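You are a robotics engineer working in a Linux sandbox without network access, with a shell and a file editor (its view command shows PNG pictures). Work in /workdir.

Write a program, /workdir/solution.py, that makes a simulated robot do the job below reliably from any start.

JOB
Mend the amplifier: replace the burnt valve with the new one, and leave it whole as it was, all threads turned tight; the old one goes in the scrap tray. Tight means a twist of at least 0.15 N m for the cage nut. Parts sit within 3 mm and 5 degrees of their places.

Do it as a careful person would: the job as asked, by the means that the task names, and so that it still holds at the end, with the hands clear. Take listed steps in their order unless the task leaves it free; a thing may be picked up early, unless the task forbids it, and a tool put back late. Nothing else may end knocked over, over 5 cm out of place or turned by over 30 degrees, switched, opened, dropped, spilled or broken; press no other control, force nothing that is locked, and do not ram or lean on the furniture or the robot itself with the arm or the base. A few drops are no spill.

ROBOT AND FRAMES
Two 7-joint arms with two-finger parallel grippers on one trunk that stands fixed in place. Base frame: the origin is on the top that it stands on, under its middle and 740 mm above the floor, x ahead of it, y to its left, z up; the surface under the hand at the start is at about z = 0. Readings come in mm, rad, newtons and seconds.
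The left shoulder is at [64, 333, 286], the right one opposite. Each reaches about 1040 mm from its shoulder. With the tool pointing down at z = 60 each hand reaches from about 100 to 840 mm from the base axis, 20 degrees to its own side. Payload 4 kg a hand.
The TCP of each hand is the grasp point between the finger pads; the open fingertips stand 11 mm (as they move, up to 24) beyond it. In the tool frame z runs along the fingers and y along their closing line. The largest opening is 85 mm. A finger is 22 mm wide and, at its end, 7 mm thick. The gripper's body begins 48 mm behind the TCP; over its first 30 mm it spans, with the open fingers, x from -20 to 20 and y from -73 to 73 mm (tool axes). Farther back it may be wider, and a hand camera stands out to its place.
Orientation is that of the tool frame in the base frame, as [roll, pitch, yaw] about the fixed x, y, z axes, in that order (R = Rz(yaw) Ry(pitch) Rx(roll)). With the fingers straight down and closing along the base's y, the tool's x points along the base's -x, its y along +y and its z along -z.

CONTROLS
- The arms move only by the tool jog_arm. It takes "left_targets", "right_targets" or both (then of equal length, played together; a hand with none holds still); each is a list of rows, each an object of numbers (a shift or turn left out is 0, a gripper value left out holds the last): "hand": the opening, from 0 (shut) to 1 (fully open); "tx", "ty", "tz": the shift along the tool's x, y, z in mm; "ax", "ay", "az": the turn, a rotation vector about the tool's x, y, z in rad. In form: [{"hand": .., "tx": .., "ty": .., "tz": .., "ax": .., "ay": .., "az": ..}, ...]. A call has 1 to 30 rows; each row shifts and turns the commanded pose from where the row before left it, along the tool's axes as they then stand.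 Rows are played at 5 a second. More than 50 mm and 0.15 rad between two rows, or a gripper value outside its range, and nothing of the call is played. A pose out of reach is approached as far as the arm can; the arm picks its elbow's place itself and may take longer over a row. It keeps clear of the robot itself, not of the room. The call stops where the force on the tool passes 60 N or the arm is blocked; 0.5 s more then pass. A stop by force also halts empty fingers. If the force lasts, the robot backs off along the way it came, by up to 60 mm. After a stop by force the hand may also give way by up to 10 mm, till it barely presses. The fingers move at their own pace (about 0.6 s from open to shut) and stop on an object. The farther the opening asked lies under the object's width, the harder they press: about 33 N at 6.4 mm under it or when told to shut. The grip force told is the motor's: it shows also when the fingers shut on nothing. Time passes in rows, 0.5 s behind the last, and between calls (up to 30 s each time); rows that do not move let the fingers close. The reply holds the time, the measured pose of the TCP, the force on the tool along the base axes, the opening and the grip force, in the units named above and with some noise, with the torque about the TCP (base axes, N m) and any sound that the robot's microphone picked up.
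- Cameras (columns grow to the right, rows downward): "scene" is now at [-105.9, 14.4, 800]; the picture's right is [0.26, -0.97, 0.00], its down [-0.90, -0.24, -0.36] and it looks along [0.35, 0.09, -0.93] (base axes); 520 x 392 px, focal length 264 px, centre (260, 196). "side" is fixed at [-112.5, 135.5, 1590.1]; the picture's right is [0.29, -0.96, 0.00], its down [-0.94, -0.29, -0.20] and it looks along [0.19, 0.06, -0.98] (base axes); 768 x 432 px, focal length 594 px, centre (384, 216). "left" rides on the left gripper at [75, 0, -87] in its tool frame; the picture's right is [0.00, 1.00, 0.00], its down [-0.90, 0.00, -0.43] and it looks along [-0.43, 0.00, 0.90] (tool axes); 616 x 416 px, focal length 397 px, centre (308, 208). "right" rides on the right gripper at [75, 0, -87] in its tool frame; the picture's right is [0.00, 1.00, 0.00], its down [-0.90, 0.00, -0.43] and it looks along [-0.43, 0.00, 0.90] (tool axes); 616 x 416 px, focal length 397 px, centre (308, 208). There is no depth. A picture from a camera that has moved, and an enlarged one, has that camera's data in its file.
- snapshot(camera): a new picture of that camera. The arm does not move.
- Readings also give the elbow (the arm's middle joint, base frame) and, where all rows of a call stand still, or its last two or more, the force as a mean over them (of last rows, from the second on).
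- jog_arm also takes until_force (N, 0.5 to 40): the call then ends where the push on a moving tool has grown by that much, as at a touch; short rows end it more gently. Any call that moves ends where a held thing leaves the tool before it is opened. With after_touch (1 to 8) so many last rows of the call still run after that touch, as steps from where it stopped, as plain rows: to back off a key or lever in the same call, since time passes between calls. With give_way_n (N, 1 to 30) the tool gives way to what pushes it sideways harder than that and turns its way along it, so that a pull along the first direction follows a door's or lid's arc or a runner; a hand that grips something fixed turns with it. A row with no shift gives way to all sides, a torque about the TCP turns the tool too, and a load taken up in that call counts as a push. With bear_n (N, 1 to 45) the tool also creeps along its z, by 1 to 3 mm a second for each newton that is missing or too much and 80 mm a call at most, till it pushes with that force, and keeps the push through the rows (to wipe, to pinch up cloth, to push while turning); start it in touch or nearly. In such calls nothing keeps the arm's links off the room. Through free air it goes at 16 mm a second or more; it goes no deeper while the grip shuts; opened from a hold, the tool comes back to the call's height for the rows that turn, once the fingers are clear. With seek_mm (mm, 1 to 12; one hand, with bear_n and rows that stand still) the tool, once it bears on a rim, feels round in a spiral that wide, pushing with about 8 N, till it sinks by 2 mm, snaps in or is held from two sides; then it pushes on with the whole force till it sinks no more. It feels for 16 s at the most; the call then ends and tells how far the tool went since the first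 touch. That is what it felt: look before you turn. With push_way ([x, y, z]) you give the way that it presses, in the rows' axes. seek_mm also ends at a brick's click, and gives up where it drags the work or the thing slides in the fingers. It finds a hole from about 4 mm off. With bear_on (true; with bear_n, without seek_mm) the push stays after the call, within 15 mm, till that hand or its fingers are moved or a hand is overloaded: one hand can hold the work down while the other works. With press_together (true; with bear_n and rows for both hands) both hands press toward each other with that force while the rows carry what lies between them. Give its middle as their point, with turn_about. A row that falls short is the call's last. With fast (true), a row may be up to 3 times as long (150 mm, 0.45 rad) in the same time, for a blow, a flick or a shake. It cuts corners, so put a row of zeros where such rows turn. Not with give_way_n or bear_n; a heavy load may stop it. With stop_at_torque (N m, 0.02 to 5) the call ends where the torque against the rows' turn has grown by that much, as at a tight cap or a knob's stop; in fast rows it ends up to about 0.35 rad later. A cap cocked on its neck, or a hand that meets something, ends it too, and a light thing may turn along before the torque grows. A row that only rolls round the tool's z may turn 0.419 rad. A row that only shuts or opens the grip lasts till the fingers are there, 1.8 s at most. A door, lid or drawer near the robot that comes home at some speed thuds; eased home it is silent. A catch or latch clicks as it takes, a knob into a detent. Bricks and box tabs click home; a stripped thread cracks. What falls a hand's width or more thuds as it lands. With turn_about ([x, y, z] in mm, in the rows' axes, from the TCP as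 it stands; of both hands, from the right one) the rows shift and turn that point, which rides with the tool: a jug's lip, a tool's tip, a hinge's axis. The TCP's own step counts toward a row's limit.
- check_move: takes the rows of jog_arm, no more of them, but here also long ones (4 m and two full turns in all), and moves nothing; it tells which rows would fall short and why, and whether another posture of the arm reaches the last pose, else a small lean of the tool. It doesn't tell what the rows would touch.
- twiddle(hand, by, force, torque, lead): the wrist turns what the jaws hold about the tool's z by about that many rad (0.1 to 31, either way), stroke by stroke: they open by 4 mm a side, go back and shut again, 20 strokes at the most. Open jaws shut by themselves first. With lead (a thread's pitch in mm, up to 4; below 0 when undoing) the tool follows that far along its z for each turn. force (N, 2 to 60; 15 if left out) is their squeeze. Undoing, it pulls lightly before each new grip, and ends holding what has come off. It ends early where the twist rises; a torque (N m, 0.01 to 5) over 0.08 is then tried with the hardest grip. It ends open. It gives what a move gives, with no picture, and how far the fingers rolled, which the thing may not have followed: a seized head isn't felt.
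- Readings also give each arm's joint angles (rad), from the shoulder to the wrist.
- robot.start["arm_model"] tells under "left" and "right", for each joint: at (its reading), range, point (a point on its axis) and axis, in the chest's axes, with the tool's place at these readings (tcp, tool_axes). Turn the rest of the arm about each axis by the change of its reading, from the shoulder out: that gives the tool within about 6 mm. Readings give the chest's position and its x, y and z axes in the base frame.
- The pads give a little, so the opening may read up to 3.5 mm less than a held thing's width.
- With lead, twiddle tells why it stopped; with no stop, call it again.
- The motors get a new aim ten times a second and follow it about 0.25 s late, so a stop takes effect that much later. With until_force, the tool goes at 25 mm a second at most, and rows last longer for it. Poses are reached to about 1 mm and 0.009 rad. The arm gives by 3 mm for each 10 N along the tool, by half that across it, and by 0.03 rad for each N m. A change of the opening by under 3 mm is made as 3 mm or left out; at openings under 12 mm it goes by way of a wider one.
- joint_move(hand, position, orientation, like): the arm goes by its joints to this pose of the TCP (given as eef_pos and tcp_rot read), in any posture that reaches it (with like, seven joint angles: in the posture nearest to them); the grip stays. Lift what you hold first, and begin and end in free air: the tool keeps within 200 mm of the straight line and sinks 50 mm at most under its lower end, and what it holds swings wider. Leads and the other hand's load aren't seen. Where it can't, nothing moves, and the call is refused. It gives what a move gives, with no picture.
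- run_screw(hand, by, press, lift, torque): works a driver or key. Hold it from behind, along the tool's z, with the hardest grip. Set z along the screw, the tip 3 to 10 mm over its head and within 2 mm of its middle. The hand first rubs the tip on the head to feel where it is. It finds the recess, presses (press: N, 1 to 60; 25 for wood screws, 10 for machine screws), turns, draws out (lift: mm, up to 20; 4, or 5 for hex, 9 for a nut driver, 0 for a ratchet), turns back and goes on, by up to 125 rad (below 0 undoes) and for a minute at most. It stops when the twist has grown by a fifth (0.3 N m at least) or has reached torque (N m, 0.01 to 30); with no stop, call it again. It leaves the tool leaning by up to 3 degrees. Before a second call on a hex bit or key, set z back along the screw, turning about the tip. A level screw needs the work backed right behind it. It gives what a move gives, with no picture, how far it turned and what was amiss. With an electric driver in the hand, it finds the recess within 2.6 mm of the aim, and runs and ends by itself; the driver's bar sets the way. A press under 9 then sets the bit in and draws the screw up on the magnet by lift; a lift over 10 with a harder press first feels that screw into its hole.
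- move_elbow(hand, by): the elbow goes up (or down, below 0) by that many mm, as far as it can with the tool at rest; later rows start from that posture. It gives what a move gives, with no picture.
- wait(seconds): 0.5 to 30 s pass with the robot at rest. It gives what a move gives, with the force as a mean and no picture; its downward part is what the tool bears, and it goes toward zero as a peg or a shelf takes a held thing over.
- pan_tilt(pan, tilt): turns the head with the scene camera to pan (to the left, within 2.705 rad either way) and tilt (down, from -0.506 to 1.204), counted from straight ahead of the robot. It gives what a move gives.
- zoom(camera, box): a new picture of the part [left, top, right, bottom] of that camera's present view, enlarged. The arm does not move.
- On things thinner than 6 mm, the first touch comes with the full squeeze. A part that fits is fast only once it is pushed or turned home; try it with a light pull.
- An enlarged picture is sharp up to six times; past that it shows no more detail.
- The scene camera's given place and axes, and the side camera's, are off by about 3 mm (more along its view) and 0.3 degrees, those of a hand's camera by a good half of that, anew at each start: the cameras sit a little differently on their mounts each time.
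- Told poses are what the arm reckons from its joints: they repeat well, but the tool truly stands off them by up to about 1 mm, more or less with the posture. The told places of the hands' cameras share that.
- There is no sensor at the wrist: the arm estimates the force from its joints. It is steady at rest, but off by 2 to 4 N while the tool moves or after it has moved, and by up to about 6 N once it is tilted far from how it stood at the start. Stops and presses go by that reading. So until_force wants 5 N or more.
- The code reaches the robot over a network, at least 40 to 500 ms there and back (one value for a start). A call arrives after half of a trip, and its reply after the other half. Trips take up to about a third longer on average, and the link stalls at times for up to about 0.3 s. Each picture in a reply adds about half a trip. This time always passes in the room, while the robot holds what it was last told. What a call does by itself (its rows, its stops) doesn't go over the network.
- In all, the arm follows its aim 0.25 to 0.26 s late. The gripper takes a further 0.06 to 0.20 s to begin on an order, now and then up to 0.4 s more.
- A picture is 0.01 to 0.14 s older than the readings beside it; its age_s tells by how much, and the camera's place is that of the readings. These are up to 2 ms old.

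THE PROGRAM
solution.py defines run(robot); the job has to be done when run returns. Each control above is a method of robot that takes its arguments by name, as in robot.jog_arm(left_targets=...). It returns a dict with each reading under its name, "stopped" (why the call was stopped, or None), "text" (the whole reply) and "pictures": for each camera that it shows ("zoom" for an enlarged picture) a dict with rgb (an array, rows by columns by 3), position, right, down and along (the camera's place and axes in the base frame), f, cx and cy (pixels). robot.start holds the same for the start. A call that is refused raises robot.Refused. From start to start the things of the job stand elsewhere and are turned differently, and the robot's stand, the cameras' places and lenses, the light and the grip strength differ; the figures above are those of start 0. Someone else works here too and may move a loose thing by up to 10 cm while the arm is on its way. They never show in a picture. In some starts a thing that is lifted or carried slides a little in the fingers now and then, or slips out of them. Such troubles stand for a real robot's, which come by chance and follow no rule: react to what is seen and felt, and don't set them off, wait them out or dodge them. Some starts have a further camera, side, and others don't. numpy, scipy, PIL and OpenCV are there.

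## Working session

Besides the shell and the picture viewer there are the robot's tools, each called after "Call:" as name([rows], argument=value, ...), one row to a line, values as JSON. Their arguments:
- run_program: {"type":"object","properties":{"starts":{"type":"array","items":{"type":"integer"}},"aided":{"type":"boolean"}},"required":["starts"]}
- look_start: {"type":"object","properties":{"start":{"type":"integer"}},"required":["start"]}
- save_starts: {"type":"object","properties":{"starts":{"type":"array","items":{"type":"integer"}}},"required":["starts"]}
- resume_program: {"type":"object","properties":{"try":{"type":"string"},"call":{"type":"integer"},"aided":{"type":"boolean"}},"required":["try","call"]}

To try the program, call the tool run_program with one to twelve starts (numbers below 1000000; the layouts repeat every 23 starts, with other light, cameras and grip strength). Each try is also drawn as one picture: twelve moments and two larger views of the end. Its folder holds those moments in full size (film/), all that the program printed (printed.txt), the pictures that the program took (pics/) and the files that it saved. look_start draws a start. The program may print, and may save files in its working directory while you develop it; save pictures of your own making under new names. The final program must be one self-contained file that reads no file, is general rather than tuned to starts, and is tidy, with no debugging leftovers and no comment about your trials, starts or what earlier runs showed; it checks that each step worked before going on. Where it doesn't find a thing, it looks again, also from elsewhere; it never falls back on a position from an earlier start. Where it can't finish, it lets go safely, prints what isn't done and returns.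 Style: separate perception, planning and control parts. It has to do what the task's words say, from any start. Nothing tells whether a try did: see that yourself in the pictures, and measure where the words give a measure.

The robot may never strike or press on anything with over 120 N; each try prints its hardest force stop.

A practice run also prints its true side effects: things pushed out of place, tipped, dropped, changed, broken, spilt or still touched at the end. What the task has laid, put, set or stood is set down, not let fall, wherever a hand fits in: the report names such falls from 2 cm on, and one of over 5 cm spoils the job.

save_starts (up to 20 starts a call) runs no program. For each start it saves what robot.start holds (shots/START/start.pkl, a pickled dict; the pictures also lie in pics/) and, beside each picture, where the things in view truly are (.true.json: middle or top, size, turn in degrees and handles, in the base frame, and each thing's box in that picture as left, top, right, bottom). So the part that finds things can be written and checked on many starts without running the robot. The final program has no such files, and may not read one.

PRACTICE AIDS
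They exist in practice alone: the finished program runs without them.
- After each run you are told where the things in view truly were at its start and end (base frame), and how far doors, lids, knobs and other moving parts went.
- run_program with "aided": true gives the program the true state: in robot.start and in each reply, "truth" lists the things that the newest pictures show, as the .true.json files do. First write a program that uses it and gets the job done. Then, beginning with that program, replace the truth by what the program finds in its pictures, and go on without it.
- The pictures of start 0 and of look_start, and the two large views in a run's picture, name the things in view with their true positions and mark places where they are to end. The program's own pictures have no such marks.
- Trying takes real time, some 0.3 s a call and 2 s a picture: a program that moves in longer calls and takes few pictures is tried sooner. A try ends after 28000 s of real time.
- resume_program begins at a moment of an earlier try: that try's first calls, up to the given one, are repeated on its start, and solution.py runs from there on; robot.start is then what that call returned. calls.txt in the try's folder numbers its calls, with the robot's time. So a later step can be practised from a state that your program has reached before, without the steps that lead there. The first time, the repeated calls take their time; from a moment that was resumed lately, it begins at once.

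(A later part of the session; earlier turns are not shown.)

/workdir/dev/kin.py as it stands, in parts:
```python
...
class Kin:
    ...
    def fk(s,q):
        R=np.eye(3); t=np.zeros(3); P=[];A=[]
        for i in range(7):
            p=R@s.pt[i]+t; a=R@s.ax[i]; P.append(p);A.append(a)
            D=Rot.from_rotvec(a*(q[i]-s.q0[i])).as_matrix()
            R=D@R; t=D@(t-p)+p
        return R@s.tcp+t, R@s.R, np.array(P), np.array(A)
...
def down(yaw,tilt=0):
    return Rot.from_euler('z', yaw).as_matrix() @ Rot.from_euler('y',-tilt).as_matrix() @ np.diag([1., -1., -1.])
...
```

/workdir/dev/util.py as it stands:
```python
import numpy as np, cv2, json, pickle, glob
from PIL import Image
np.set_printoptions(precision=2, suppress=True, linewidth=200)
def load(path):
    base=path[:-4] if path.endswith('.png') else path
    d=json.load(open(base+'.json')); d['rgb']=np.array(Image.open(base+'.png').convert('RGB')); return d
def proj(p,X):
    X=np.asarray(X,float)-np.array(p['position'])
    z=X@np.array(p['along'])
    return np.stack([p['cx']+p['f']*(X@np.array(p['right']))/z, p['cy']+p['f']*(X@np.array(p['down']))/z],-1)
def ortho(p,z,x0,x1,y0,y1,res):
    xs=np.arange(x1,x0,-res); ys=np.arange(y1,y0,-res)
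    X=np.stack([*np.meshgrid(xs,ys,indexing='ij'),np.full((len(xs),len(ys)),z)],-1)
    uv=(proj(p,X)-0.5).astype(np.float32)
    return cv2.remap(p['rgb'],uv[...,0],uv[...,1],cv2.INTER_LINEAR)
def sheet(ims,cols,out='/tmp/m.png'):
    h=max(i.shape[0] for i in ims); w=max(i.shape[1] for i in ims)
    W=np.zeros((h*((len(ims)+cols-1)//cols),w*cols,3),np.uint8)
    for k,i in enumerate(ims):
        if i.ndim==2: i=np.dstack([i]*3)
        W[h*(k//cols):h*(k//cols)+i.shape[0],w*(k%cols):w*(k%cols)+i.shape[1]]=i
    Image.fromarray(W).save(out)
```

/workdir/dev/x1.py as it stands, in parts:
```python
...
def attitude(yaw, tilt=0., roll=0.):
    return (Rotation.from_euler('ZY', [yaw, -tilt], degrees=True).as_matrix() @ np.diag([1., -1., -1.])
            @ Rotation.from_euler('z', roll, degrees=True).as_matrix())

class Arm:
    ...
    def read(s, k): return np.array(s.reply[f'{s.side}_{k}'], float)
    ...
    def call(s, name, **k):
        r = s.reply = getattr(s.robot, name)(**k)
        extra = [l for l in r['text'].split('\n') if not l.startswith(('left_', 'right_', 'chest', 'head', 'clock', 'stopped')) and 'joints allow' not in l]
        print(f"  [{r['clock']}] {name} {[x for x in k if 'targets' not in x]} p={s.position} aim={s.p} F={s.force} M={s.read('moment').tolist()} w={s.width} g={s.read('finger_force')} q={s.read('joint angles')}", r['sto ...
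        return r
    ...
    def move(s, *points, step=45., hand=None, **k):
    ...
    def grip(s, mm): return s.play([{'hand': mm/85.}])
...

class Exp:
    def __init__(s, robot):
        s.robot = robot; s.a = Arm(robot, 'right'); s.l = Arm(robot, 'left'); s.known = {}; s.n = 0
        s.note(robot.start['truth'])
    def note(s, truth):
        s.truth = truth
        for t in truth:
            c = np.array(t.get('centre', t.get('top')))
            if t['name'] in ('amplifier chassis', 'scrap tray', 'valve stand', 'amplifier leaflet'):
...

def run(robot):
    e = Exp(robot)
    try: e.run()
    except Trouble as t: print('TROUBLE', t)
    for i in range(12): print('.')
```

View /workdir/runs/019_start1/film.png

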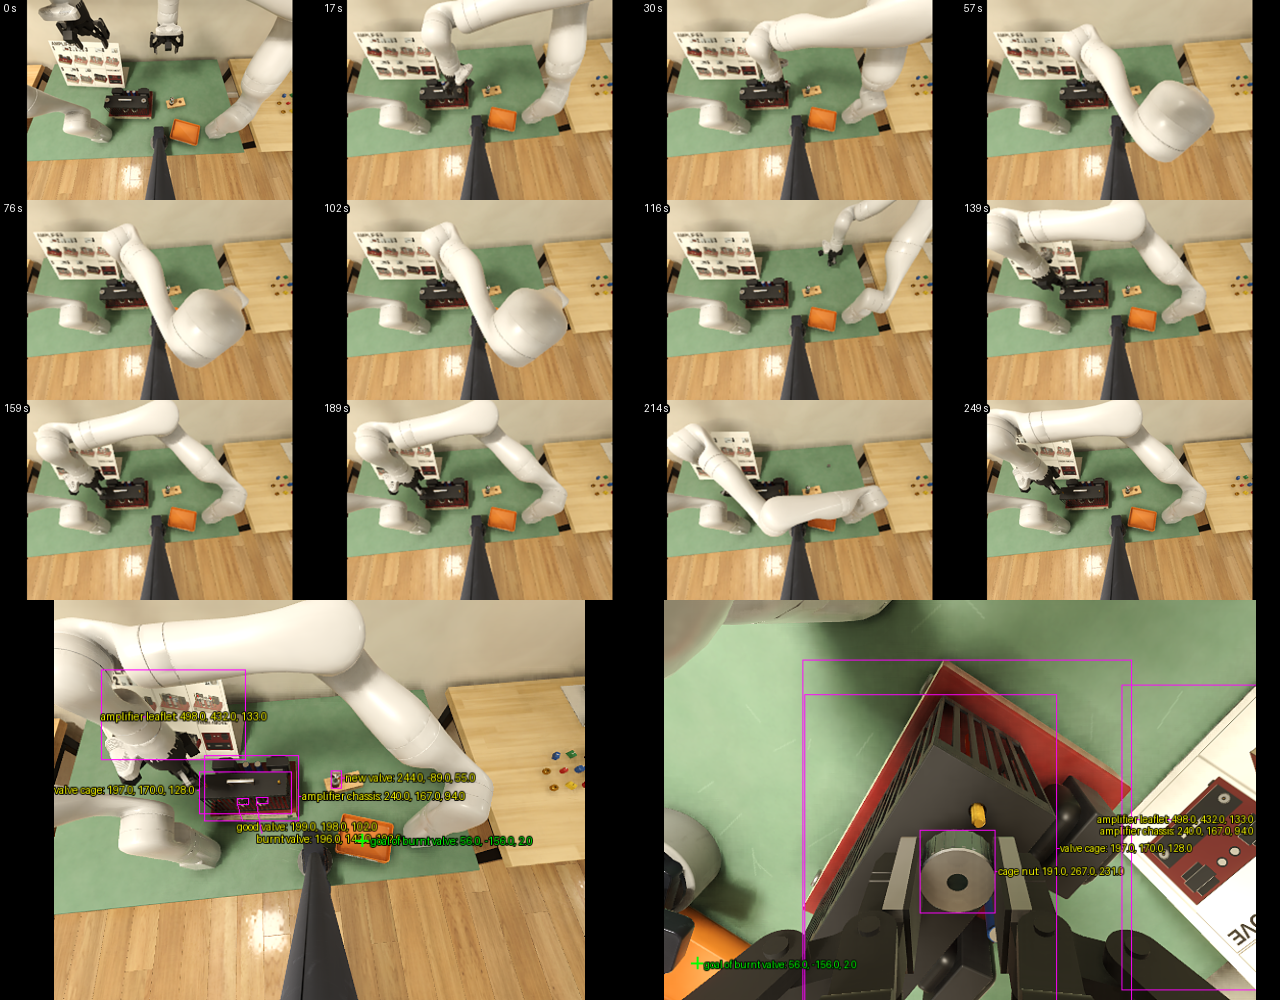

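```bash
cd /workdir; grep -v MOVED runs/019_start1/printed.txt | sed -n '6,16p;26,56p' | cut -c1-330
```

```text
  [17.1] jog_arm [] p=[192.2  75.2 244.4] aim=[191.8  74.2 245. ] F=[-0.2  1.1  0.2] M=[-0.15, -0.11, -0.03] w=85.2 g=0.1 q=[ 0.8  0.4 -0.6  1.6  0.2  1.2  2.6]  
  [24.2] jog_arm [] p=[191.9  75.4 244.4] aim=[191.8  74.2 245. ] F=[0.8 1.  0.5] M=[0.11, 0.16, -0.01] w=50.5 g=0.0 q=[ 1.5  0.3  0.3  1.7 -0.1  1.1 -1.2]  
  [26.0] jog_arm [] p=[192.2  74.4 244.6] aim=[191.8  74.2 245. ] F=[-0.9  0.4  1.3] M=[-0.08, -0.32, -0.23] w=50.5 g=0.1 q=[ 1.5  0.3  0.4  1.7 -0.1  1.2 -1.5]  
  [28.8] jog_arm ['until_force'] p=[191.8  74.4 202. ] aim=[191.8  74.2 203. ] F=[-1.2  0.6  1.4] M=[-0.27, -0.17, -0.01] w=50.5 g=0.0 q=[ 1.5  0.4  0.3  1.7 -0.1  1.  -1.4]  
  [30.3] jog_arm [] p=[191.7  74.2 201.9] aim=[191.8  74.2 203. ] F=[-0.9  1.1  1.4] M=[-0.3, -0.11, 0.09] w=24.0 g=32.6 q=[ 1.5  0.4  0.3  1.7 -0.1  1.  -1.4]  
  [34.7] jog_arm [] p=[192.5  74.4 202.3] aim=[191.8  74.2 203. ] F=[ 1.   0.  -2.4] M=[-0.1, -0.25, -0.04] w=24.0 g=20.0 q=[ 0.5  1.1 -1.7  1.7  1.1  1.6  1.8]  
  [39.2] jog_arm [] p=[191.4  75.3 203.6] aim=[191.8  74.2 203.7] F=[0.  0.2 1.5] M=[-0.16, -0.1, 0.0] w=34.0 g=0.1 q=[ 2.1  0.7  1.4  1.8 -0.8  1.3 -0.8]  
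  [43.7] jog_arm [] p=[192.9  74.4 204.2] aim=[191.8  74.2 203.7] F=[ 2.4  0.3 -0.7] M=[-0.32, -0.14, -0.13] w=24.0 g=19.1 q=[ 0.5  0.9 -1.5  1.7  0.9  1.4  2. ]  
  [47.9] jog_arm [] p=[191.8  74.3 204.6] aim=[191.8  74.2 204.4] F=[0.4 0.9 1.2] M=[-0.06, -0.07, -0.02] w=34.5 g=0.1 q=[ 2.1  0.7  1.4  1.8 -0.7  1.3 -0.9]  
  [52.6] jog_arm [] p=[192.4  74.1 204.9] aim=[191.8  74.2 204.4] F=[-2.6 -2.2 -0.9] M=[-0.31, -0.37, 0.03] w=23.5 g=18.8 q=[ 0.5  0.9 -1.5  1.7  0.9  1.4  2. ]  
  [57.4] jog_arm [] p=[192.1  74.6 205.3] aim=[191.8  74.2 205.1] F=[-0.4  0.9  1.3] M=[0.02, -0.3, -0.03] w=34.0 g=0.0 q=[ 2.1  0.7  1.4  1.8 -0.7  1.3 -0.9]  
  [101.5] jog_arm [] p=[192.1  74.2 211.2] aim=[191.8  74.2 208.6] F=[-1.6 -0.5  0.3] M=[-0.19, -0.35, 0.05] w=34.0 g=0.1 q=[ 2.1  0.7  1.4  1.8 -0.8  1.4 -0.8]  
  [106.2] jog_arm [] p=[192.3  74.  211.6] aim=[191.8  74.2 208.6] F=[-0.5  0.3  0.2] M=[-0.06, -0.1, 0.03] w=23.5 g=19.1 q=[ 0.5  0.9 -1.5  1.7  0.9  1.4  2. ]  
  [108.2] jog_arm ['until_force'] p=[192.5  74.6 225.9] aim=[191.8  74.2 223.3] F=[-0.1  0.3 -0.3] M=[-0.01, -0.04, -0.24] w=23.5 g=19.2 q=[ 0.5  0.9 -1.5  1.7  0.9  1.5  2. ]  
INHAND cagenut_lifted [-0.   0.6 21.9] tilt 0 yaw 143 w 23.5
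  [109.4] jog_arm [] p=[192.2  74.1 253.1] aim=[191.8  74.2 250. ] F=[ 0.  -0.1 -0.7] M=[-0.21, -0.2, -0.18] w=23.5 g=19.2 q=[ 0.5  0.8 -1.5  1.6  0.8  1.5  2. ]  
  [113.8] jog_arm [] p=[ 441.  -269.7  252.2] aim=[ 440. -270.  250.] F=[-0.7  1.1  0.6] M=[-0.33, -0.04, -0.06] w=23.5 g=19.2 q=[-0.7  0.5 -1.2  1.7  0.5  1.3  0.9]  
  [116.0] jog_arm [] p=[ 440.8 -268.8   54.1] aim=[ 440. -270.   52.] F=[-0.1  0.8  0.8] M=[-0.35, -0.07, -0.05] w=23.5 g=19.5 q=[-0.4  0.8 -0.9  2.   0.9  0.8  0.6]  
INHAND cagenut_carried [-0.2  0.2 21.1] tilt 0 yaw 144 w 23.5
  [119.1] jog_arm ['until_force'] p=[ 441.4 -269.2   29. ] aim=[ 440. -270.   19.] F=[0.  0.2 2. ] M=[-0.01, -0.04, 0.13] w=23.5 g=19.3 q=[-0.4  0.8 -0.8  2.   1.   0.7  0.5] stopped in row 11 (right hand): the force on the tool changed by as much as was asked; the commanded pose now lies on the row's line, as far along as the t
  [120.0] jog_arm [] p=[ 441.5 -269.2   30. ] aim=[ 440.  -270.    29.3] F=[0.6 0.5 1. ] M=[-0.09, 0.02, 0.02] w=23.5 g=18.8 q=[-0.4  0.8 -0.8  2.   1.   0.7  0.5]  
  [121.0] jog_arm [] p=[ 441.5 -269.2   30.1] aim=[ 440.  -270.    29.3] F=[0.6 0.5 1.4] M=[-0.07, 0.02, 0.01] w=45.2 g=0.1 q=[-0.4  0.8 -0.8  2.   1.   0.7  0.5]  
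  [122.0] jog_arm [] p=[ 441.2 -269.    97.8] aim=[ 440. -270.   97.] F=[0.  0.7 0.2] M=[-0.14, -0.05, -0.2] w=45.2 g=0.0 q=[-0.5  0.7 -1.   2.   0.8  0.9  0.7]  
  [123.8] jog_arm [] p=[ 440.5 -269.9  250.6] aim=[ 440. -270.  250.] F=[0.2 1.  0.4] M=[-0.23, -0.14, 0.03] w=45.2 g=0.0 q=[-0.7  0.5 -1.2  1.7  0.5  1.2  0.9]  
  [127.4] jog_arm [] p=[202.2 266.1 250. ] aim=[202.8 265.8 250. ] F=[-0.3 -0.4  1.2] M=[-0.07, -0.32, -0.11] w=85.2 g=0.0 q=[ 1.1  0.9 -0.8  0.8  0.6  1.6 -0.1]  
  [132.2] jog_arm [] p=[202.7 265.9 244.6] aim=[202.8 265.8 245. ] F=[ 0.5 -0.1  0.2] M=[-0.05, -0.06, 0.05] w=85.2 g=0.1 q=[ 1.   1.  -1.3  0.8  1.   1.7  2.4]  
  [139.2] jog_arm [] p=[202.3 266.3 245.1] aim=[202.8 265.8 245. ] F=[-1.1  0.3  1.5] M=[-0.26, -0.22, -0.11] w=50.0 g=0.0 q=[ 1.1  0.9 -0.6  0.9  0.4  1.5 -1.5]  
  [140.6] jog_arm [] p=[202.9 266.2 245.7] aim=[202.8 265.8 245. ] F=[-0.2 -0.2  0.4] M=[0.08, -0.26, -0.08] w=50.5 g=0.1 q=[ 1.1  0.8 -0.5  0.8  0.4  1.5 -1.8]  
  [143.4] jog_arm ['until_force'] p=[202.2 266.4 202.3] aim=[202.8 265.8 203. ] F=[-0.1  0.1  2.9] M=[0.02, 0.0, 0.14] w=50.0 g=0.0 q=[ 1.1  0.9 -0.5  0.9  0.4  1.4 -1.8]  
  [145.4] jog_arm [] p=[201.9 266.  202.5] aim=[202.8 265.8 203. ] F=[-0.3 -1.4  2.4] M=[0.05, 0.08, 0.07] w=24.5 g=32.9 q=[ 1.1  0.9 -0.5  0.9  0.4  1.4 -1.8]  
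  [148.7] jog_arm [] p=[203.4 265.  202.7] aim=[202.8 265.8 203. ] F=[-1.3 -3.3  1.8] M=[0.1, -0.17, -0.08] w=24.5 g=20.6 q=[ 1.   1.  -1.   0.9  0.8  1.5  0.4]  ['right hand out of reach, approached as far as the arm can: row 8 (row 8: the arm would meet the other arm; short by 0.0 mm and 0.401 rad)']
  [153.6] jog_arm [] p=[202.4 266.3 203.8] aim=[202.8 265.8 203.7] F=[-0.2 -0.3  1.4] M=[-0.12, 0.08, -0.22] w=34.5 g=0.0 q=[ 1.8  1.1  1.5  1.  -1.2  1.8 -3.1]  
  [159.0] jog_arm [] p=[203.1 265.3 204.2] aim=[202.8 265.8 203.7] F=[-1.  -3.7  0.8] M=[-0.1, -0.07, 0.07] w=24.0 g=18.5 q=[ 1.   1.  -1.   0.9  0.8  1.5  0.4]  
  [164.7] jog_arm [] p=[202.3 266.3 204.5] aim=[202.8 265.8 204.4] F=[-0.6 -0.9  1.3] M=[0.33, -0.18, -0.01] w=34.5 g=0.1 q=[ 1.8  1.1  1.5  1.  -1.2  1.8 -3.1]  
  [169.6] jog_arm [] p=[202.7 265.5 204.9] aim=[202.8 265.8 204.4] F=[-1.5  0.   1.3] M=[-0.14, -0.06, -0.1] w=23.5 g=19.1 q=[ 1.   1.  -1.   0.9  0.8  1.5  0.4]  
  [174.2] jog_arm [] p=[202.4 266.4 205.4] aim=[202.8 265.8 205.1] F=[ 0.3 -0.1  0.7] M=[-0.07, 0.04, 0.04] w=34.0 g=0.1 q=[ 1.8  1.1  1.5  1.  -1.2  1.8 -3.1]  
  [178.9] jog_arm [] p=[203.1 265.4 205.6] aim=[202.8 265.8 205.1] F=[-1.3 -2.8  0.4] M=[-0.22, -0.14, -0.01] w=23.5 g=19.1 q=[ 1.   1.  -1.   0.9  0.8  1.6  0.4]  
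  [183.6] jog_arm [] p=[202.5 266.5 206.6] aim=[202.8 265.8 205.8] F=[-0.7 -0.4  1.1] M=[0.1, 0.04, -0.15] w=34.0 g=0.1 q=[ 1.8  1.1  1.5  1.  -1.2  1.8 -3.1]  
  [188.6] jog_arm [] p=[203.2 265.2 207.2] aim=[202.8 265.8 205.8] F=[-2.  -3.5  0.2] M=[-0.03, -0.08, -0.05] w=23.5 g=19.6 q=[ 1.   1.  -1.   0.9  0.8  1.6  0.4]  
  [194.2] jog_arm [] p=[201.9 266.5 208. ] aim=[202.8 265.8 206.5] F=[ 0.5 -0.7  1.1] M=[0.11, -0.06, 0.04] w=34.5 g=0.1 q=[ 1.8  1.1  1.6  1.  -1.2  1.8 -3.1]  
  [199.3] jog_arm [] p=[202.8 265.7 208.1] aim=[202.8 265.8 206.5] F=[-0.6  1.2 -1.9] M=[-0.17, 0.01, 0.06] w=24.0 g=19.0 q=[ 1.   1.  -1.   0.9  0.8  1.5  0.4]  
  [203.9] jog_arm [] p=[202.1 266.2 208.8] aim=[202.8 265.8 207.2] F=[-0.4 -1.1  0.6] M=[0.12, -0.17, -0.13] w=34.5 g=0.1 q=[ 1.8  1.1  1.6  1.  -1.2  1.8 -3.1]  
```

```bash
cd /workdir; python3 - <<'E'
import sys; sys.path.insert(0,'dev')
from util import *
L=[]
for s in range(23):
    T={}
    for f in glob.glob(f'shots/{s}/pics/*.true.json'):
        for t in json.load(open(f))['things']: T.setdefault(t['name'],t)
    c=np.array(T['valve cage']['centre'][:2]); y=T['valve cage']['yaw']+180
    e=np.array([np.cos(np.radians(y)),np.sin(np.radians(y))])
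    S=np.array([64,333]); R=np.array([64,-333])
    az=lambda p: np.degrees(np.arctan2(*(p-R)[::-1]))
    tr=T['scrap tray']; nv=T['new valve']
    L.append(dict(c=c.tolist(),yaw=y,tray=tr.get('top',tr.get('centre'))[:2],tyaw=tr['yaw'],valve=nv['centre'][:2],vyaw=nv['yaw']))
    print(s,c,y,'cam-to-Lshoulder u=0,35,64,96:',[int(np.linalg.norm(c+e*(u+90)-S)) for u in (0,35,64,96)],'nutL',int(np.linalg.norm(c+e*96-S)),'nutR-pole',int(np.linalg.norm(c-e*96)),'az',int(az(c)),int(az(c+e*96)),'tray',tr.get('top',tr.get('centre'))[:2],tr['yaw'],'valve',nv['centre'][:2],nv['yaw'])
json.dump(L,open('dev/layouts.json','w'))
E
grep -h -A6 check_move runs/0*/printed.txt | head -20
```

```text
0 [143. 107.] 92.0 cam-to-Lshoulder u=0,35,64,96: [155, 125, 103, 82] nutL 150 nutR-pole 146 az 79 81 tray [30.0, -151.0] -95.0 valve [175.0, -76.0] -180.0
1 [197. 170.] 87.0 cam-to-Lshoulder u=0,35,64,96: [155, 144, 141, 144] nutL 153 nutR-pole 205 az 75 77 tray [56.0, -156.0] -108.0 valve [244.0, -89.0] -171.0
2 [186. 162.] 83.0 cam-to-Lshoulder u=0,35,64,96: [156, 145, 141, 145] nutL 153 nutR-pole 186 az 76 77 tray [137.0, -133.0] -67.0 valve [313.0, -66.0] 156.0
3 [176. 158.] 89.0 cam-to-Lshoulder u=0,35,64,96: [141, 124, 116, 115] nutL 138 nutR-pole 185 az 77 79 tray [154.0, -98.0] -108.0 valve [317.0, -95.0] -150.0
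4 [193. 139.] 94.0 cam-to-Lshoulder u=0,35,64,96: [161, 138, 124, 116] nutL 156 nutR-pole 204 az 74 77 tray [40.0, -165.0] -66.0 valve [208.0, -51.0] -142.0
5 [207. 158.] 78.0 cam-to-Lshoulder u=0,35,64,96: [183, 177, 176, 181] nutL 182 nutR-pole 197 az 73 74 tray [72.0, -178.0] -101.0 valve [260.0, -56.0] -159.0
6 [196. 118.] 112.0 cam-to-Lshoulder u=0,35,64,96: [164, 130, 103, 75] nutL 158 nutR-pole 233 az 73 79 tray [64.0, -166.0] -59.0 valve [271.0, -79.0] 152.0
7 [138.  75.] 88.0 cam-to-Lshoulder u=0,35,64,96: [184, 154, 130, 108] nutL 179 nutR-pole 136 az 79 81 tray [30.0, -180.0] -93.0 valve [208.0, -220.0] 165.0
8 [139. 121.] 82.0 cam-to-Lshoulder u=0,35,64,96: [150, 127, 113, 104] nutL 146 nutR-pole 128 az 80 80 tray [75.0, -175.0] -98.0 valve [249.0, -175.0] -175.0
9 [157. 135.] 89.0 cam-to-Lshoulder u=0,35,64,96: [143, 119, 105, 96] nutL 139 nutR-pole 160 az 78 80 tray [53.0, -153.0] -82.0 valve [338.0, -61.0] 180.0
10 [176. 131.] 82.0 cam-to-Lshoulder u=0,35,64,96: [168, 151, 142, 139] nutL 164 nutR-pole 166 az 76 77 tray [135.0, -132.0] -104.0 valve [280.0, -125.0] 171.0
11 [146. 138.] 88.0 cam-to-Lshoulder u=0,35,64,96: [135, 111, 96, 88] nutL 130 nutR-pole 148 az 80 81 tray [66.0, -156.0] -108.0 valve [266.0, -85.0] 161.0
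12 [155.  68.] 95.0 cam-to-Lshoulder u=0,35,64,96: [194, 161, 135, 109] nutL 188 nutR-pole 165 az 77 80 tray [49.0, -179.0] -101.0 valve [189.0, -135.0] -175.0
13 [168.  91.] 86.0 cam-to-Lshoulder u=0,35,64,96: [187, 162, 144, 129] nutL 183 nutR-pole 161 az 76 77 tray [57.0, -162.0] -75.0 valve [212.0, -121.0] -150.0
14 [154. 143.] 89.0 cam-to-Lshoulder u=0,35,64,96: [135, 112, 99, 93] nutL 131 nutR-pole 159 az 79 80 tray [183.0, -127.0] -96.0 valve [344.0, -45.0] 167.0
15 [161.  78.] 90.0 cam-to-Lshoulder u=0,35,64,96: [191, 162, 140, 119] nutL 186 nutR-pole 162 az 76 79 tray [53.0, -171.0] -89.0 valve [265.0, -171.0] -162.0
16 [127.  79.] 97.0 cam-to-Lshoulder u=0,35,64,96: [172, 138, 110, 80] nutL 166 nutR-pole 139 az 81 84 tray [39.0, -174.0] -68.0 valve [337.0, -5.0] 169.0
17 [167. 114.] 84.0 cam-to-Lshoulder u=0,35,64,96: [171, 149, 136, 127] nutL 167 nutR-pole 158 az 77 78 tray [87.0, -180.0] -93.0 valve [263.0, -95.0] 159.0
18 [152. 117.] 88.0 cam-to-Lshoulder u=0,35,64,96: [155, 129, 112, 99] nutL 150 nutR-pole 150 az 78 80 tray [75.0, -159.0] -78.0 valve [260.0, -88.0] -164.0
19 [162. 102.] 66.0 cam-to-Lshoulder u=0,35,64,96: [200, 189, 184, 184] nutL 198 nutR-pole 123 az 77 75 tray [31.0, -180.0] -84.0 valve [246.0, -141.0] 164.0
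20 [134. 114.] 90.0 cam-to-Lshoulder u=0,35,64,96: [146, 117, 95, 77] nutL 141 nutR-pole 135 az 81 82 tray [74.0, -174.0] -94.0 valve [377.0, -50.0] 149.0
21 [151. 107.] 107.0 cam-to-Lshoulder u=0,35,64,96: [152, 117, 89, 58] nutL 146 nutR-pole 179 az 78 83 tray [61.0, -152.0] -91.0 valve [179.0, -135.0] -170.0
22 [173. 120.] 73.0 cam-to-Lshoulder u=0,35,64,96: [185, 172, 167, 167] nutL 182 nutR-pole 147 az 76 75 tray [90.0, -175.0] -87.0 valve [285.0, -131.0] -176.0
```

```bash
cd /workdir; python3 - <<'E'
src=open('dev/x1.py').read()
head=src[:src.index('class Exp:')]
open('solution.py','w').write(head+'''
def run(robot):
    a=Arm(robot,'right'); l=Arm(robot,'left')
    a.move([300,0,400,60])
    def probe(p,y0,sign):
        p0,R0,a0=a.p,a.R,a.angles.copy()
        R=attitude(y0); v=np.r_[a.R.T@(np.array(p)-a.p), Rotation.from_matrix(a.R.T@R).as_rotvec()]
        rows=[dict(zip(('tx','ty','tz','ax','ay','az'),map(float,v)))]+[{'az':-sign*np.radians(7.5)}]*29
        r=robot.check_move(right_targets=rows)
        return r
    import re
    first=True
    for park in ([330,520,480,180],[100,700,480,180]):
        l.move([*l.p[:2],480],park)
        for p in ([149,234],[123,201],[203,266],[170,190],[140,-20],[123,14],[176,62]):
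            out=[]
            for z in (130,173,203,250,290):
                lim=[]
                for sign in (-1,1):
                    r=probe([*p,z],30,sign)
                    if first: print(list(r), r['text']); first=False
                    m=re.search(r'row (\\d+)[^;]*',r['text'])
                    lim.append((30+sign*7.5*(int(m.group(1))-1), 'arm' if 'other arm' in r['text'] else m.group(0)[7:40]) if m else None)
                out.append((z,lim))
            print(p,out)
''')
E
```

```text
(no output)
```

Call:
run_program(starts=[0], aided=true)

```text
start 0: the program crashed; ended at 34 s after 73 calls; force stops 0; side effects: none; picture: runs/020_start0/film.png
truly, at the start (base frame, mm): amplifier chassis middle [186.0, 109.0, 94.0], turned -88.0 degrees; valve cage middle [143.0, 107.0, 128.0], turned -88.0 degrees; new valve middle [175.0, -76.0, 55.0], turned -180.0 degrees; cage nut middle [139.0, 203.0, 184.0], turned -88.0 degrees; cage nut middle [146.0, 11.0, 184.0], turned -88.0 degrees; scrap tray top [30.0, -151.0, 2.0], turned -95.0 degrees
truly, at the end (base frame, mm): amplifier chassis middle [186.0, 109.0, 94.0], turned -88.0 degrees; valve cage middle [143.0, 107.0, 128.0], turned -88.0 degrees; good valve middle [142.0, 135.0, 102.0], turned -88.0 degrees; new valve middle [175.0, -76.0, 55.0], turned -180.0 degrees; cage nut middle [139.0, 203.0, 184.0], turned -88.0 degrees; cage nut middle [146.0, 11.0, 184.0], turned -88.0 degrees; burnt valve middle [144.0, 79.0, 102.0], turned -88.0 degrees; scrap tray top [30.0, -151.0, 2.0], turned -95.0 degrees; amplifier leaflet middle [426.0, 497.0, 133.0], turned -105.0 degrees; valve stand middle [175.0, -106.0, 11.0], turned -90.0 degrees
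 ('), None])]
[203, 266] [(130, [(-142.5, ' 25, 26, 27, 28, 29, 30 (row 24: '), (120.0, 'arm')]), (173, [(-142.5, ' 25, 26, 27, 28, 29, 30 (row 24: '), (127.5, 'arm')]), (203, [(-142.5, ' 25, 26, 27, 28, 29, 30 (row 24: '), (127.5, 'arm')]), (250, [(-135.0, ' 24, 25, 26, 27, 28, 29, 30 (row '), None]), (290, [(-135.0, ' 24, 25, 26, 27, 28, 29, 30 (row '), None])]
[170, 190] [(130, [(-135.0, ' 24, 25, 26, 27, 28, 29, 30 (row '), None]), (173, [(-135.0, ' 24, 25, 26, 27, 28, 29, 30 (row '), None]), (203, [(-135.0, ' 24, 25, 26, 27, 28, 29, 30 (row '), None]), (250, [(-135.0, ' 24, 25, 26, 27, 28, 29, 30 (row '), None]), (290, [(-135.0, ' 24, 25, 26, 27, 28, 29, 30 (row '), None])]
[140, -20] [(130, [(-165.0, ' 28, 29, 30 (row 27: the arm woul'), None]), (173, [(-165.0, ' 28, 29, 30 (row 27: the arm woul'), None]), (203, [(-165.0, ' 28, 29, 30 (row 27: the arm woul'), None]), (250, [(-165.0, ' 28, 29, 30 (row 27: the arm woul'), None]), (290, [(-165.0, ' 28, 29, 30 (row 27: the arm woul'), None])]
[123, 14] [(130, [(-157.5, ' 27, 28, 29, 30 (row 26: the arm '), None]), (173, [(-157.5, ' 27, 28, 29, 30 (row 26: the arm '), None]), (203, [(-157.5, ' 27, 28, 29, 30 (row 26: the arm '), None]), (250, [(-157.5, ' 27, 28, 29, 30 (row 26: the arm '), None]), (290, [(-157.5, ' 27, 28, 29, 30 (row 26: the arm '), None])]
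[176, 62] [(130, [(-157.5, ' 27, 28, 29, 30 (row 26: the arm '), None]), (173, [(-157.5, ' 27, 28, 29, 30 (row 26: the arm '), None]), (203, [(-157.5, ' 27, 28, 29, 30 (row 26: the arm '), None]), (250, [(-157.5, ' 27, 28, 29, 30 (row 26: the arm '), None]), (290, [(-157.5, ' 27, 28, 29, 30 (row 26: the arm '), None])]
  [33.9] jog_arm [] p=[313.2 531.  478.5] aim=[100. 700. 480.] F=[-0.5  1.1  0.6] M=[-0.06, -0.07, -0.01] w=85.1 g=0.1 q=[ 1.4 -0.6  1.1  1.3  0.6  2.1  3.1]  ['left hand out of reach, approached as far as the arm can: row 2 (row 2: joint 6, 7 at its end (1 is at the shoulder); short by 22.0 mm and 0.0 rad)']
Traceback (most recent call last):
  File "solution.py", line 72, in run
    l.move([*l.p[:2],480],park)
    ~~~~~~^^^^^^^^^^^^^^^^^^^^^
  File "solution.py", line 47, in move
    if 'out of reach' in r['text']: raise Trouble('reach')
                                    ^^^^^^^^^^^^^^^^^^^^^^
<run_path>.Trouble: reach
```

```bash
cd /workdir; cut -c1-900 runs/020_start0/printed.txt
```

```text
  [3.7] jog_arm [] p=[300.   -0.5 400. ] aim=[300.   0. 400.] F=[-0.4 -1.4  0.7] M=[0.1, 0.21, 0.1] w=85.1 g=0.1 q=[ 1.1  0.2  0.2  1.3 -0.1  1.6  0.2]  
  [7.0] jog_arm [] p=[329.9 519.2 480.2] aim=[330. 520. 480.] F=[-0.5  0.4  0.5] M=[-0.12, 0.03, -0.15] w=85.1 g=0.0 q=[ 1.5 -0.6  1.2  1.3  0.6  2.   3.1]  
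['stopped', 'text', 'right hand would fall short', 'truth', 'pictures'] right hand would fall short: row 22, 23, 24, 25, 26, 27, 28, 29, 30 (row 22: the arm would meet the robot's body; short by 0.0 mm and 0.122 rad; no clear posture reaches the last pose from here; it does with the tool turned by [0.035, 0.262, 0.0] rad about the base axes)
[149, 234] [(130, [(-127.5, ' 23, 24, 25, 26, 27, 28, 29, 30 ('), (67.5, 'arm')]), (173, [(30.0, 'arm'), (30.0, 'arm')]), (203, [(30.0, 'arm'), (30.0, 'arm')]), (250, [(30.0, 'arm'), (30.0, 'arm')]), (290, [(-127.5, ' 23, 24, 25, 26, 27, 28, 29, 30 ('), None])]
[123, 201] [(130, [(-127.5, ' 23, 24, 25, 26, 27, 28, 29, 30 ('), (112.5, 'arm')]), (173, [(-127.5, ' 23, 24, 25, 26, 27, 28, 29, 30 ('), (82.5, 'arm')]), (203, [(-127.5, ' 23, 24, 25, 26, 27, 28, 29, 30 ('), (90.0, 'arm')]), (250, [(-127.5, ' 23, 24, 25, 26, 27, 28, 29, 30 ('), None]), (290, [(-127.5, ' 23, 24, 25, 26, 27, 28, 29, 30 ('), None])]
[203, 266] [(130, [(-142.5, ' 25, 26, 27, 28, 29, 30 (row 24: '), (120.0, 'arm')]), (173, [(-142.5, ' 25, 26, 27, 28, 29, 30 (row 24: '), (127.5, 'arm')]), (203, [(-142.5, ' 25, 26, 27, 28, 29, 30 (row 24: '), (127.5, 'arm')]), (250, [(-135.0, ' 24, 25, 26, 27, 28, 29, 30 (row '), None]), (290, [(-135.0, ' 24, 25, 26, 27, 28, 29, 30 (row '), None])]
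[170, 190] [(130, [(-135.0, ' 24, 25, 26, 27, 28, 29, 30 (row '), None]), (173, [(-135.0, ' 24, 25, 26, 27, 28, 29, 30 (row '), None]), (203, [(-135.0, ' 24, 25, 26, 27, 28, 29, 30 (row '), None]), (250, [(-135.0, ' 24, 25, 26, 27, 28, 29, 30 (row '), None]), (290, [(-135.0, ' 24, 25, 26, 27, 28, 29, 30 (row '), None])]
[140, -20] [(130, [(-165.0, ' 28, 29, 30 (row 27: the arm woul'), None]), (173, [(-165.0, ' 28, 29, 30 (row 27: the arm woul'), None]), (203, [(-165.0, ' 28, 29, 30 (row 27: the arm woul'), None]), (250, [(-165.0, ' 28, 29, 30 (row 27: the arm woul'), None]), (290, [(-165.0, ' 28, 29, 30 (row 27: the arm woul'), None])]
[123, 14] [(130, [(-157.5, ' 27, 28, 29, 30 (row 26: the arm '), None]), (173, [(-157.5, ' 27, 28, 29, 30 (row 26: the arm '), None]), (203, [(-157.5, ' 27, 28, 29, 30 (row 26: the arm '), None]), (250, [(-157.5, ' 27, 28, 29, 30 (row 26: the arm '), None]), (290, [(-157.5, ' 27, 28, 29, 30 (row 26: the arm '), None])]
[176, 62] [(130, [(-157.5, ' 27, 28, 29, 30 (row 26: the arm '), None]), (173, [(-157.5, ' 27, 28, 29, 30 (row 26: the arm '), None]), (203, [(-157.5, ' 27, 28, 29, 30 (row 26: the arm '), None]), (250, [(-157.5, ' 27, 28, 29, 30 (row 26: the arm '), None]), (290, [(-157.5, ' 27, 28, 29, 30 (row 26: the arm '), None])]
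  [33.9] jog_arm [] p=[313.2 531.  478.5] aim=[100. 700. 480.] F=[-0.5  1.1  0.6] M=[-0.06, -0.07, -0.01] w=85.1 g=0.1 q=[ 1.4 -0.6  1.1  1.3  0.6  2.1  3.1]  ['left hand out of reach, approached as far as the arm can: row 2 (row 2: joint 6, 7 at its end (1 is at the shoulder); short by 22.0 mm and 0.0 rad)']
Traceback (most recent call last):
  File "solution.py", line 72, in run
    l.move([*l.p[:2],480],park)
    ~~~~~~^^^^^^^^^^^^^^^^^^^^^
  File "solution.py", line 47, in move
    if 'out of reach' in r['text']: raise Trouble('reach')
                                    ^^^^^^^^^^^^^^^^^^^^^^
<run_path>.Trouble: reach
```

```bash
cd /workdir/dev; python3 - <<'E'
from kin import *
for s in (0,1,5,14):
    st=pickle.load(open(f'../shots/{s}/start.pkl','rb'))
    k=Kin(st,'left')
    p,R,P,A=k.fk([1.5,-0.6,1.2,1.3,0.6,2.,3.1]); print(s,p,'axis2',A[1],'elbow',P[3],P[1],st['left_eef_pos'],st['left_joint angles'])
print(k.lim)
from scipy.optimize import least_squares
for az in (-40,-55,-70):
  for yaw in (90,120,150):
    def f(q):
        p,R,P,A=k.fk(q)
        a=np.radians(az)
        return np.r_[(p-[270,640,430])/100, 3*Rot.from_matrix(down(np.radians(yaw))@R.T).as_rotvec(), 3*A[1]@[np.cos(a),np.sin(a),0]]
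    r=least_squares(f,[1.0,-0.8,1.5,1.3,0.6,1.8,2.5],bounds=(k.lim[:,0],k.lim[:,1]))
    print(az,yaw,r.x,r.cost,k.fk(r.x)[2][3])
E
```

```text
0 [335.97 529.23 461.63] axis2 [1.   0.07 0.  ] elbow [ 53.09 562.8  636.41] [ 65.46 330.43 285.7 ] [297.9, 229.8, 475.8] [0.967, -0.138, 0.463, 1.429, 0.063, 1.834, 2.651]
1 [335.76 529.32 461.64] axis2 [1.   0.07 0.  ] elbow [ 52.96 562.81 636.35] [ 65.32 330.44 285.7 ] [297.1, 231.0, 458.3] [1.452, -0.23, 0.78, 1.506, 0.164, 1.794, 2.496]
5 [335.83 529.31 461.66] axis2 [1.   0.07 0.  ] elbow [ 52.94 562.77 636.4 ] [ 65.41 330.36 285.7 ] [345.3, 304.1, 424.2] [0.517, -0.08, 0.387, 1.555, 0.031, 1.66, 3.012]
14 [335.94 529.26 461.81] axis2 [1.   0.07 0.  ] elbow [ 53.09 562.77 636.45] [ 65.42 330.36 285.8 ] [296.7, 231.2, 474.8] [1.454, -0.215, 0.787, 1.445, 0.159, 1.847, 2.506]
[[-3.05  3.05]
 [-2.2   2.2 ]
 [-3.05  3.05]
 [ 0.03  2.53]
 [-3.05  3.05]
 [-2.04  2.04]
 [-3.05  3.05]]
-40 90 [ 1.39 -1.04  0.16  2.18  0.54  2.04  3.05] 6.200750507021284 [  1.59 687.58 499.81]
-40 120 [ 1.23 -1.03  0.39  1.98  0.7   2.04  3.05] 3.687743589366275 [-53.97 670.55 505.14]
-40 150 [ 1.04 -0.91  0.62  1.84  0.76  1.91  3.05] 1.8163719807752225 [-99.37 617.81 548.19]
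-55 90 [ 1.45 -1.05  0.2   2.18  0.55  2.04  3.05] 5.118540944594939 [ 22.65 692.67 495.95]
-55 120 [ 1.32 -1.04  0.44  1.97  0.73  2.04  3.05] 2.7792411302252864 [-25.05 682.44 499.42]
-55 150 [ 1.22 -0.98  0.64  1.76  0.8   2.04  3.05] 1.126713524424392 [-54.36 658.11 523.21]
-70 90 [ 1.54 -1.06  0.25  2.18  0.57  2.04  3.05] 4.2697894114887305 [ 55.03 696.86 491.92]
-70 120 [ 1.42 -1.06  0.5   1.96  0.76  2.04  3.05] 2.1657112336622726 [ 10.08 691.47 495.43]
-70 150 [ 1.33 -0.99  0.71  1.73  0.85  2.04  3.05] 0.7119383745744686 [-17.55 671.21 519.63]
```

```bash
cd /workdir/dev; python3 - <<'E'
from kin import *
st=pickle.load(open(f'../shots/0/start.pkl','rb'))
k=Kin(st,'left')
from scipy.optimize import least_squares
for q1 in (0.7,0.95):
 for P0 in ([270,640,430],[220,560,430],[150,700,400]):
  for yaw in (180,210,240):
    def f(q):
        p,R,P,A=k.fk(q)
        return np.r_[(p-P0)/100, 3*Rot.from_matrix(down(np.radians(yaw))@R.T).as_rotvec(), 3*(q[0]-q1)]
    r=least_squares(f,[1.0,-0.8,1.5,1.3,0.6,1.8,2.5],bounds=(k.lim[:,0],k.lim[:,1]))
    print(q1,P0,yaw,r.x,round(r.cost,3),k.fk(r.x)[2][3])
E
```

```text
0.7 [270, 640, 430] 180 [ 0.87 -0.7   0.87  1.7   0.67  1.74  3.05] 0.641 [-104.8   539.12  611.7 ]
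0.7 [270, 640, 430] 210 [ 0.76 -0.41  1.2   1.54  0.43  1.64  3.05] 0.147 [-51.77 449.97 673.42]
0.7 [270, 640, 430] 240 [ 0.71 -0.09  1.61  1.47  0.09  1.59  3.01] 0.054 [ 42.83 360.75 705.27]
0.7 [220, 560, 430] 180 [ 0.8  -0.67  0.74  1.71  0.53  1.85  3.05] 0.193 [-115.16  519.56  618.18]
0.7 [220, 560, 430] 210 [ 0.7  -0.43  1.06  1.56  0.38  1.79  3.02] 0.0 [-65.04 446.7  670.33]
0.7 [220, 560, 430] 240 [ 0.7  -0.43  1.06  1.56  0.38  1.79  2.49] 0.0 [-65.08 446.73 670.31]
0.7 [150, 700, 400] 180 [ 0.89 -1.01  0.75  1.72  0.86  2.04  3.05] 0.572 [-156.85  609.19  514.14]
0.7 [150, 700, 400] 210 [ 0.77 -0.76  1.11  1.55  0.74  1.84  3.05] 0.076 [-138.81  533.73  595.81]
0.7 [150, 700, 400] 240 [ 0.71 -0.39  1.61  1.45  0.39  1.64  3.04] 0.006 [-48.24 439.51 677.58]
0.95 [270, 640, 430] 180 [ 1.08 -0.79  0.92  1.58  0.75  1.9   3.05] 0.297 [-72.38 593.58 586.02]
0.95 [270, 640, 430] 210 [ 0.98 -0.47  1.35  1.43  0.49  1.74  3.05] 0.035 [-34.45 491.11 663.01]
0.95 [270, 640, 430] 240 [ 0.97 -0.29  1.61  1.41  0.29  1.67  2.78] 0.018 [  5.15 430.92 690.78]
0.95 [220, 560, 430] 180 [ 0.99 -0.73  0.83  1.63  0.59  1.96  3.05] 0.033 [-84.46 565.34 603.37]
0.95 [220, 560, 430] 210 [ 0.95 -0.62  0.97  1.56  0.54  1.91  2.74] 0.0 [-73.56 530.96 630.61]
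0.95 [220, 560, 430] 240 [ 0.95 -0.62  0.97  1.56  0.54  1.91  2.21] 0.0 [-73.57 530.98 630.6 ]
0.95 [150, 700, 400] 180 [ 1.   -1.01  0.82  1.68  0.9   2.04  3.05] 0.302 [-124.88  631.67  513.71]
0.95 [150, 700, 400] 210 [ 0.95 -0.83  1.14  1.41  0.82  2.    3.05] 0.0 [-109.96  583.76  575.41]
0.95 [150, 700, 400] 240 [ 0.95 -0.82  1.14  1.41  0.82  1.99  2.53] 0.0 [-109.67  583.09  576.16]
```

```bash
cd /workdir; python3 - <<'E'
src=open('dev/x1.py').read()
head=src[:src.index('class Exp:')]
open('solution.py','w').write(head+'''
def run(robot):
    a=Arm(robot,'right'); l=Arm(robot,'left')
    a.move([300,0,400,30])
    def probe(p,y0,sign):
        R=attitude(y0); v=np.r_[a.R.T@(np.array([*p[:2],330])-a.p), Rotation.from_matrix(a.R.T@R).as_rotvec()]
        rows=[dict(zip(('tx','ty','tz','ax','ay','az'),map(float,v))),{'tz':330-p[2]}]+[{'az':-sign*np.radians(7.5)}]*28
        r=robot.check_move(right_targets=rows)
        return r
    import re
    for like,w in (([0.95,-0.62,0.97,1.56,0.54,1.91,2.57],85),([0.95,-0.62,0.97,1.56,0.54,1.91,2.57],36),([0.7,-0.43,1.06,1.56,0.38,1.79,2.84],36)):
        l.call('joint_move',hand='left',position=[220,560,430],orientation=Rotation.from_matrix(attitude(220)).as_euler('xyz').tolist(),like=like)
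        a.grip(w)
        for p in ([149,234],[135,225],[123,201],[203,266]):
            out=[]
            for z in (173,203,230,260):
                lim=[]
                for y0,sign in ((0,1),(90,-1)):
                    r=probe([*p,z],y0,sign)
                    m=re.search(r'row (\\d+)[^;]*',r['text'])
                    lim.append((y0+sign*7.5*(int(m.group(1))-2), 'arm' if 'other arm' in r['text'] else '') if m else None)
                out.append((z,lim))
            print(p,out)
''')
E
```

```text
(no output)
```

Call:
run_program(starts=[0], aided=true)

```text
start 0: the program ran to its end; ended at 49 s after 103 calls; force stops 0; side effects: none; picture: runs/021_start0/film.png
truly, at the start (base frame, mm): amplifier chassis middle [186.0, 109.0, 94.0], turned -88.0 degrees; valve cage middle [143.0, 107.0, 128.0], turned -88.0 degrees; new valve middle [175.0, -76.0, 55.0], turned -180.0 degrees; cage nut middle [139.0, 203.0, 184.0], turned -88.0 degrees; cage nut middle [146.0, 11.0, 184.0], turned -88.0 degrees; scrap tray top [30.0, -151.0, 2.0], turned -95.0 degrees
truly, at the end (base frame, mm): amplifier chassis middle [186.0, 109.0, 94.0], turned -88.0 degrees; valve cage middle [143.0, 107.0, 128.0], turned -88.0 degrees; good valve middle [142.0, 135.0, 102.0], turned -88.0 degrees; new valve middle [175.0, -76.0, 55.0], turned -180.0 degrees; cage nut middle [139.0, 203.0, 184.0], turned -88.0 degrees; cage nut middle [146.0, 11.0, 184.0], turned -88.0 degrees; burnt valve middle [144.0, 79.0, 102.0], turned -88.0 degrees; scrap tray top [30.0, -151.0, 2.0], turned -95.0 degrees; amplifier leaflet middle [426.0, 497.0, 133.0], turned -105.0 degrees; valve stand middle [175.0, -106.0, 11.0], turned -90.0 degrees
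tion', 'like'] p=[219.9 559.8 429.4] aim=[297.9 229.8 475.8] F=[-0.1  0.9  0.6] M=[-0.11, 0.07, -0.04] w=85.1 g=0.1 q=[ 0.9 -0.6  1.   1.6  0.5  1.9  2.6]  
  [8.1] jog_arm [] p=[299.5  -0.  400. ] aim=[300.   0. 400.] F=[-0.4 -0.5  1.3] M=[-0.03, 0.07, 0.19] w=85.1 g=0.0 q=[ 1.2  0.2  0.3  1.3 -0.1  1.6 -0.3]  
[149, 234] [(173, [(97.5, 'arm'), None]), (203, [(97.5, 'arm'), None]), (230, [(127.5, 'arm'), None]), (260, [None, None])]
[135, 225] [(173, [(90.0, 'arm'), (90.0, 'arm')]), (203, [(97.5, 'arm'), (90.0, 'arm')]), (230, [(112.5, 'arm'), None]), (260, [None, None])]
[123, 201] [(173, [(105.0, 'arm'), None]), (203, [(105.0, 'arm'), None]), (230, [None, None]), (260, [None, None])]
[203, 266] [(173, [(135.0, 'arm'), None]), (203, [None, None]), (230, [None, None]), (260, [None, None])]
  [21.1] joint_move ['hand', 'position', 'orientation', 'like'] p=[220.2 559.5 429.6] aim=[297.9 229.8 475.8] F=[-0.1  0.9  0.6] M=[-0.13, 0.07, -0.04] w=85.1 g=0.0 q=[ 0.9 -0.6  1.   1.6  0.5  1.9  2.6]  
  [22.8] jog_arm [] p=[299.5  -0.  400. ] aim=[300.   0. 400.] F=[-0.5 -0.6  1.3] M=[-0.03, 0.05, 0.18] w=36.4 g=0.1 q=[ 1.2  0.2  0.3  1.3 -0.1  1.6 -0.3]  
[149, 234] [(173, [(97.5, 'arm'), None]), (203, [(97.5, 'arm'), None]), (230, [(127.5, 'arm'), None]), (260, [None, None])]
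[135, 225] [(173, [(90.0, 'arm'), (90.0, 'arm')]), (203, [(97.5, 'arm'), (90.0, 'arm')]), (230, [(112.5, 'arm'), None]), (260, [None, None])]
[123, 201] [(173, [(105.0, 'arm'), None]), (203, [(105.0, 'arm'), None]), (230, [None, None]), (260, [None, None])]
[203, 266] [(173, [(135.0, 'arm'), None]), (203, [None, None]), (230, [None, None]), (260, [None, None])]
  [36.1] joint_move ['hand', 'position', 'orientation', 'like'] p=[220.2 559.7 429.6] aim=[297.9 229.8 475.8] F=[-0.9  0.1  0.3] M=[-0.1, -0.15, -0.08] w=85.1 g=0.2 q=[ 0.7 -0.4  1.1  1.6  0.4  1.8  2.8]  
  [37.2] jog_arm [] p=[299.5  -0.  400. ] aim=[300.   0. 400.] F=[-0.5 -0.5  1.3] M=[-0.03, 0.06, 0.18] w=36.4 g=0.1 q=[ 1.2  0.2  0.3  1.3 -0.1  1.6 -0.3]  
[149, 234] [(173, [(105.0, 'arm'), None]), (203, [(112.5, 'arm'), None]), (230, [(120.0, 'arm'), None]), (260, [None, None])]
[135, 225] [(173, [(97.5, 'arm'), (90.0, 'arm')]), (203, [(105.0, 'arm'), None]), (230, [(112.5, 'arm'), None]), (260, [None, None])]
[123, 201] [(173, [(105.0, 'arm'), None]), (203, [(105.0, 'arm'), None]), (230, [(120.0, 'arm'), None]), (260, [None, None])]
[203, 266] [(173, [None, None]), (203, [None, None]), (230, [None, None]), (260, [None, None])]
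```

```bash
cd /workdir; cut -c1-300 runs/021_start0/printed.txt | head -9
```

```text
  [4.5] jog_arm [] p=[299.5   0.1 400. ] aim=[300.   0. 400.] F=[-0.5 -0.5  1.2] M=[-0.02, 0.04, 0.17] w=85.1 g=0.1 q=[ 1.2  0.2  0.3  1.3 -0.1  1.6 -0.4]  
  [7.0] joint_move ['hand', 'position', 'orientation', 'like'] p=[219.9 559.8 429.4] aim=[297.9 229.8 475.8] F=[-0.1  0.9  0.6] M=[-0.11, 0.07, -0.04] w=85.1 g=0.1 q=[ 0.9 -0.6  1.   1.6  0.5  1.9  2.6]  
  [8.1] jog_arm [] p=[299.5  -0.  400. ] aim=[300.   0. 400.] F=[-0.4 -0.5  1.3] M=[-0.03, 0.07, 0.19] w=85.1 g=0.0 q=[ 1.2  0.2  0.3  1.3 -0.1  1.6 -0.3]  
[149, 234] [(173, [(97.5, 'arm'), None]), (203, [(97.5, 'arm'), None]), (230, [(127.5, 'arm'), None]), (260, [None, None])]
[135, 225] [(173, [(90.0, 'arm'), (90.0, 'arm')]), (203, [(97.5, 'arm'), (90.0, 'arm')]), (230, [(112.5, 'arm'), None]), (260, [None, None])]
[123, 201] [(173, [(105.0, 'arm'), None]), (203, [(105.0, 'arm'), None]), (230, [None, None]), (260, [None, None])]
[203, 266] [(173, [(135.0, 'arm'), None]), (203, [None, None]), (230, [None, None]), (260, [None, None])]
  [21.1] joint_move ['hand', 'position', 'orientation', 'like'] p=[220.2 559.5 429.6] aim=[297.9 229.8 475.8] F=[-0.1  0.9  0.6] M=[-0.13, 0.07, -0.04] w=85.1 g=0.0 q=[ 0.9 -0.6  1.   1.6  0.5  1.9  2.6]  
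  [22.8] jog_arm [] p=[299.5  -0.  400. ] aim=[300.   0. 400.] F=[-0.5 -0.6  1.3] M=[-0.03, 0.05, 0.18] w=36.4 g=0.1 q=[ 1.2  0.2  0.3  1.3 -0.1  1.6 -0.3]  
```

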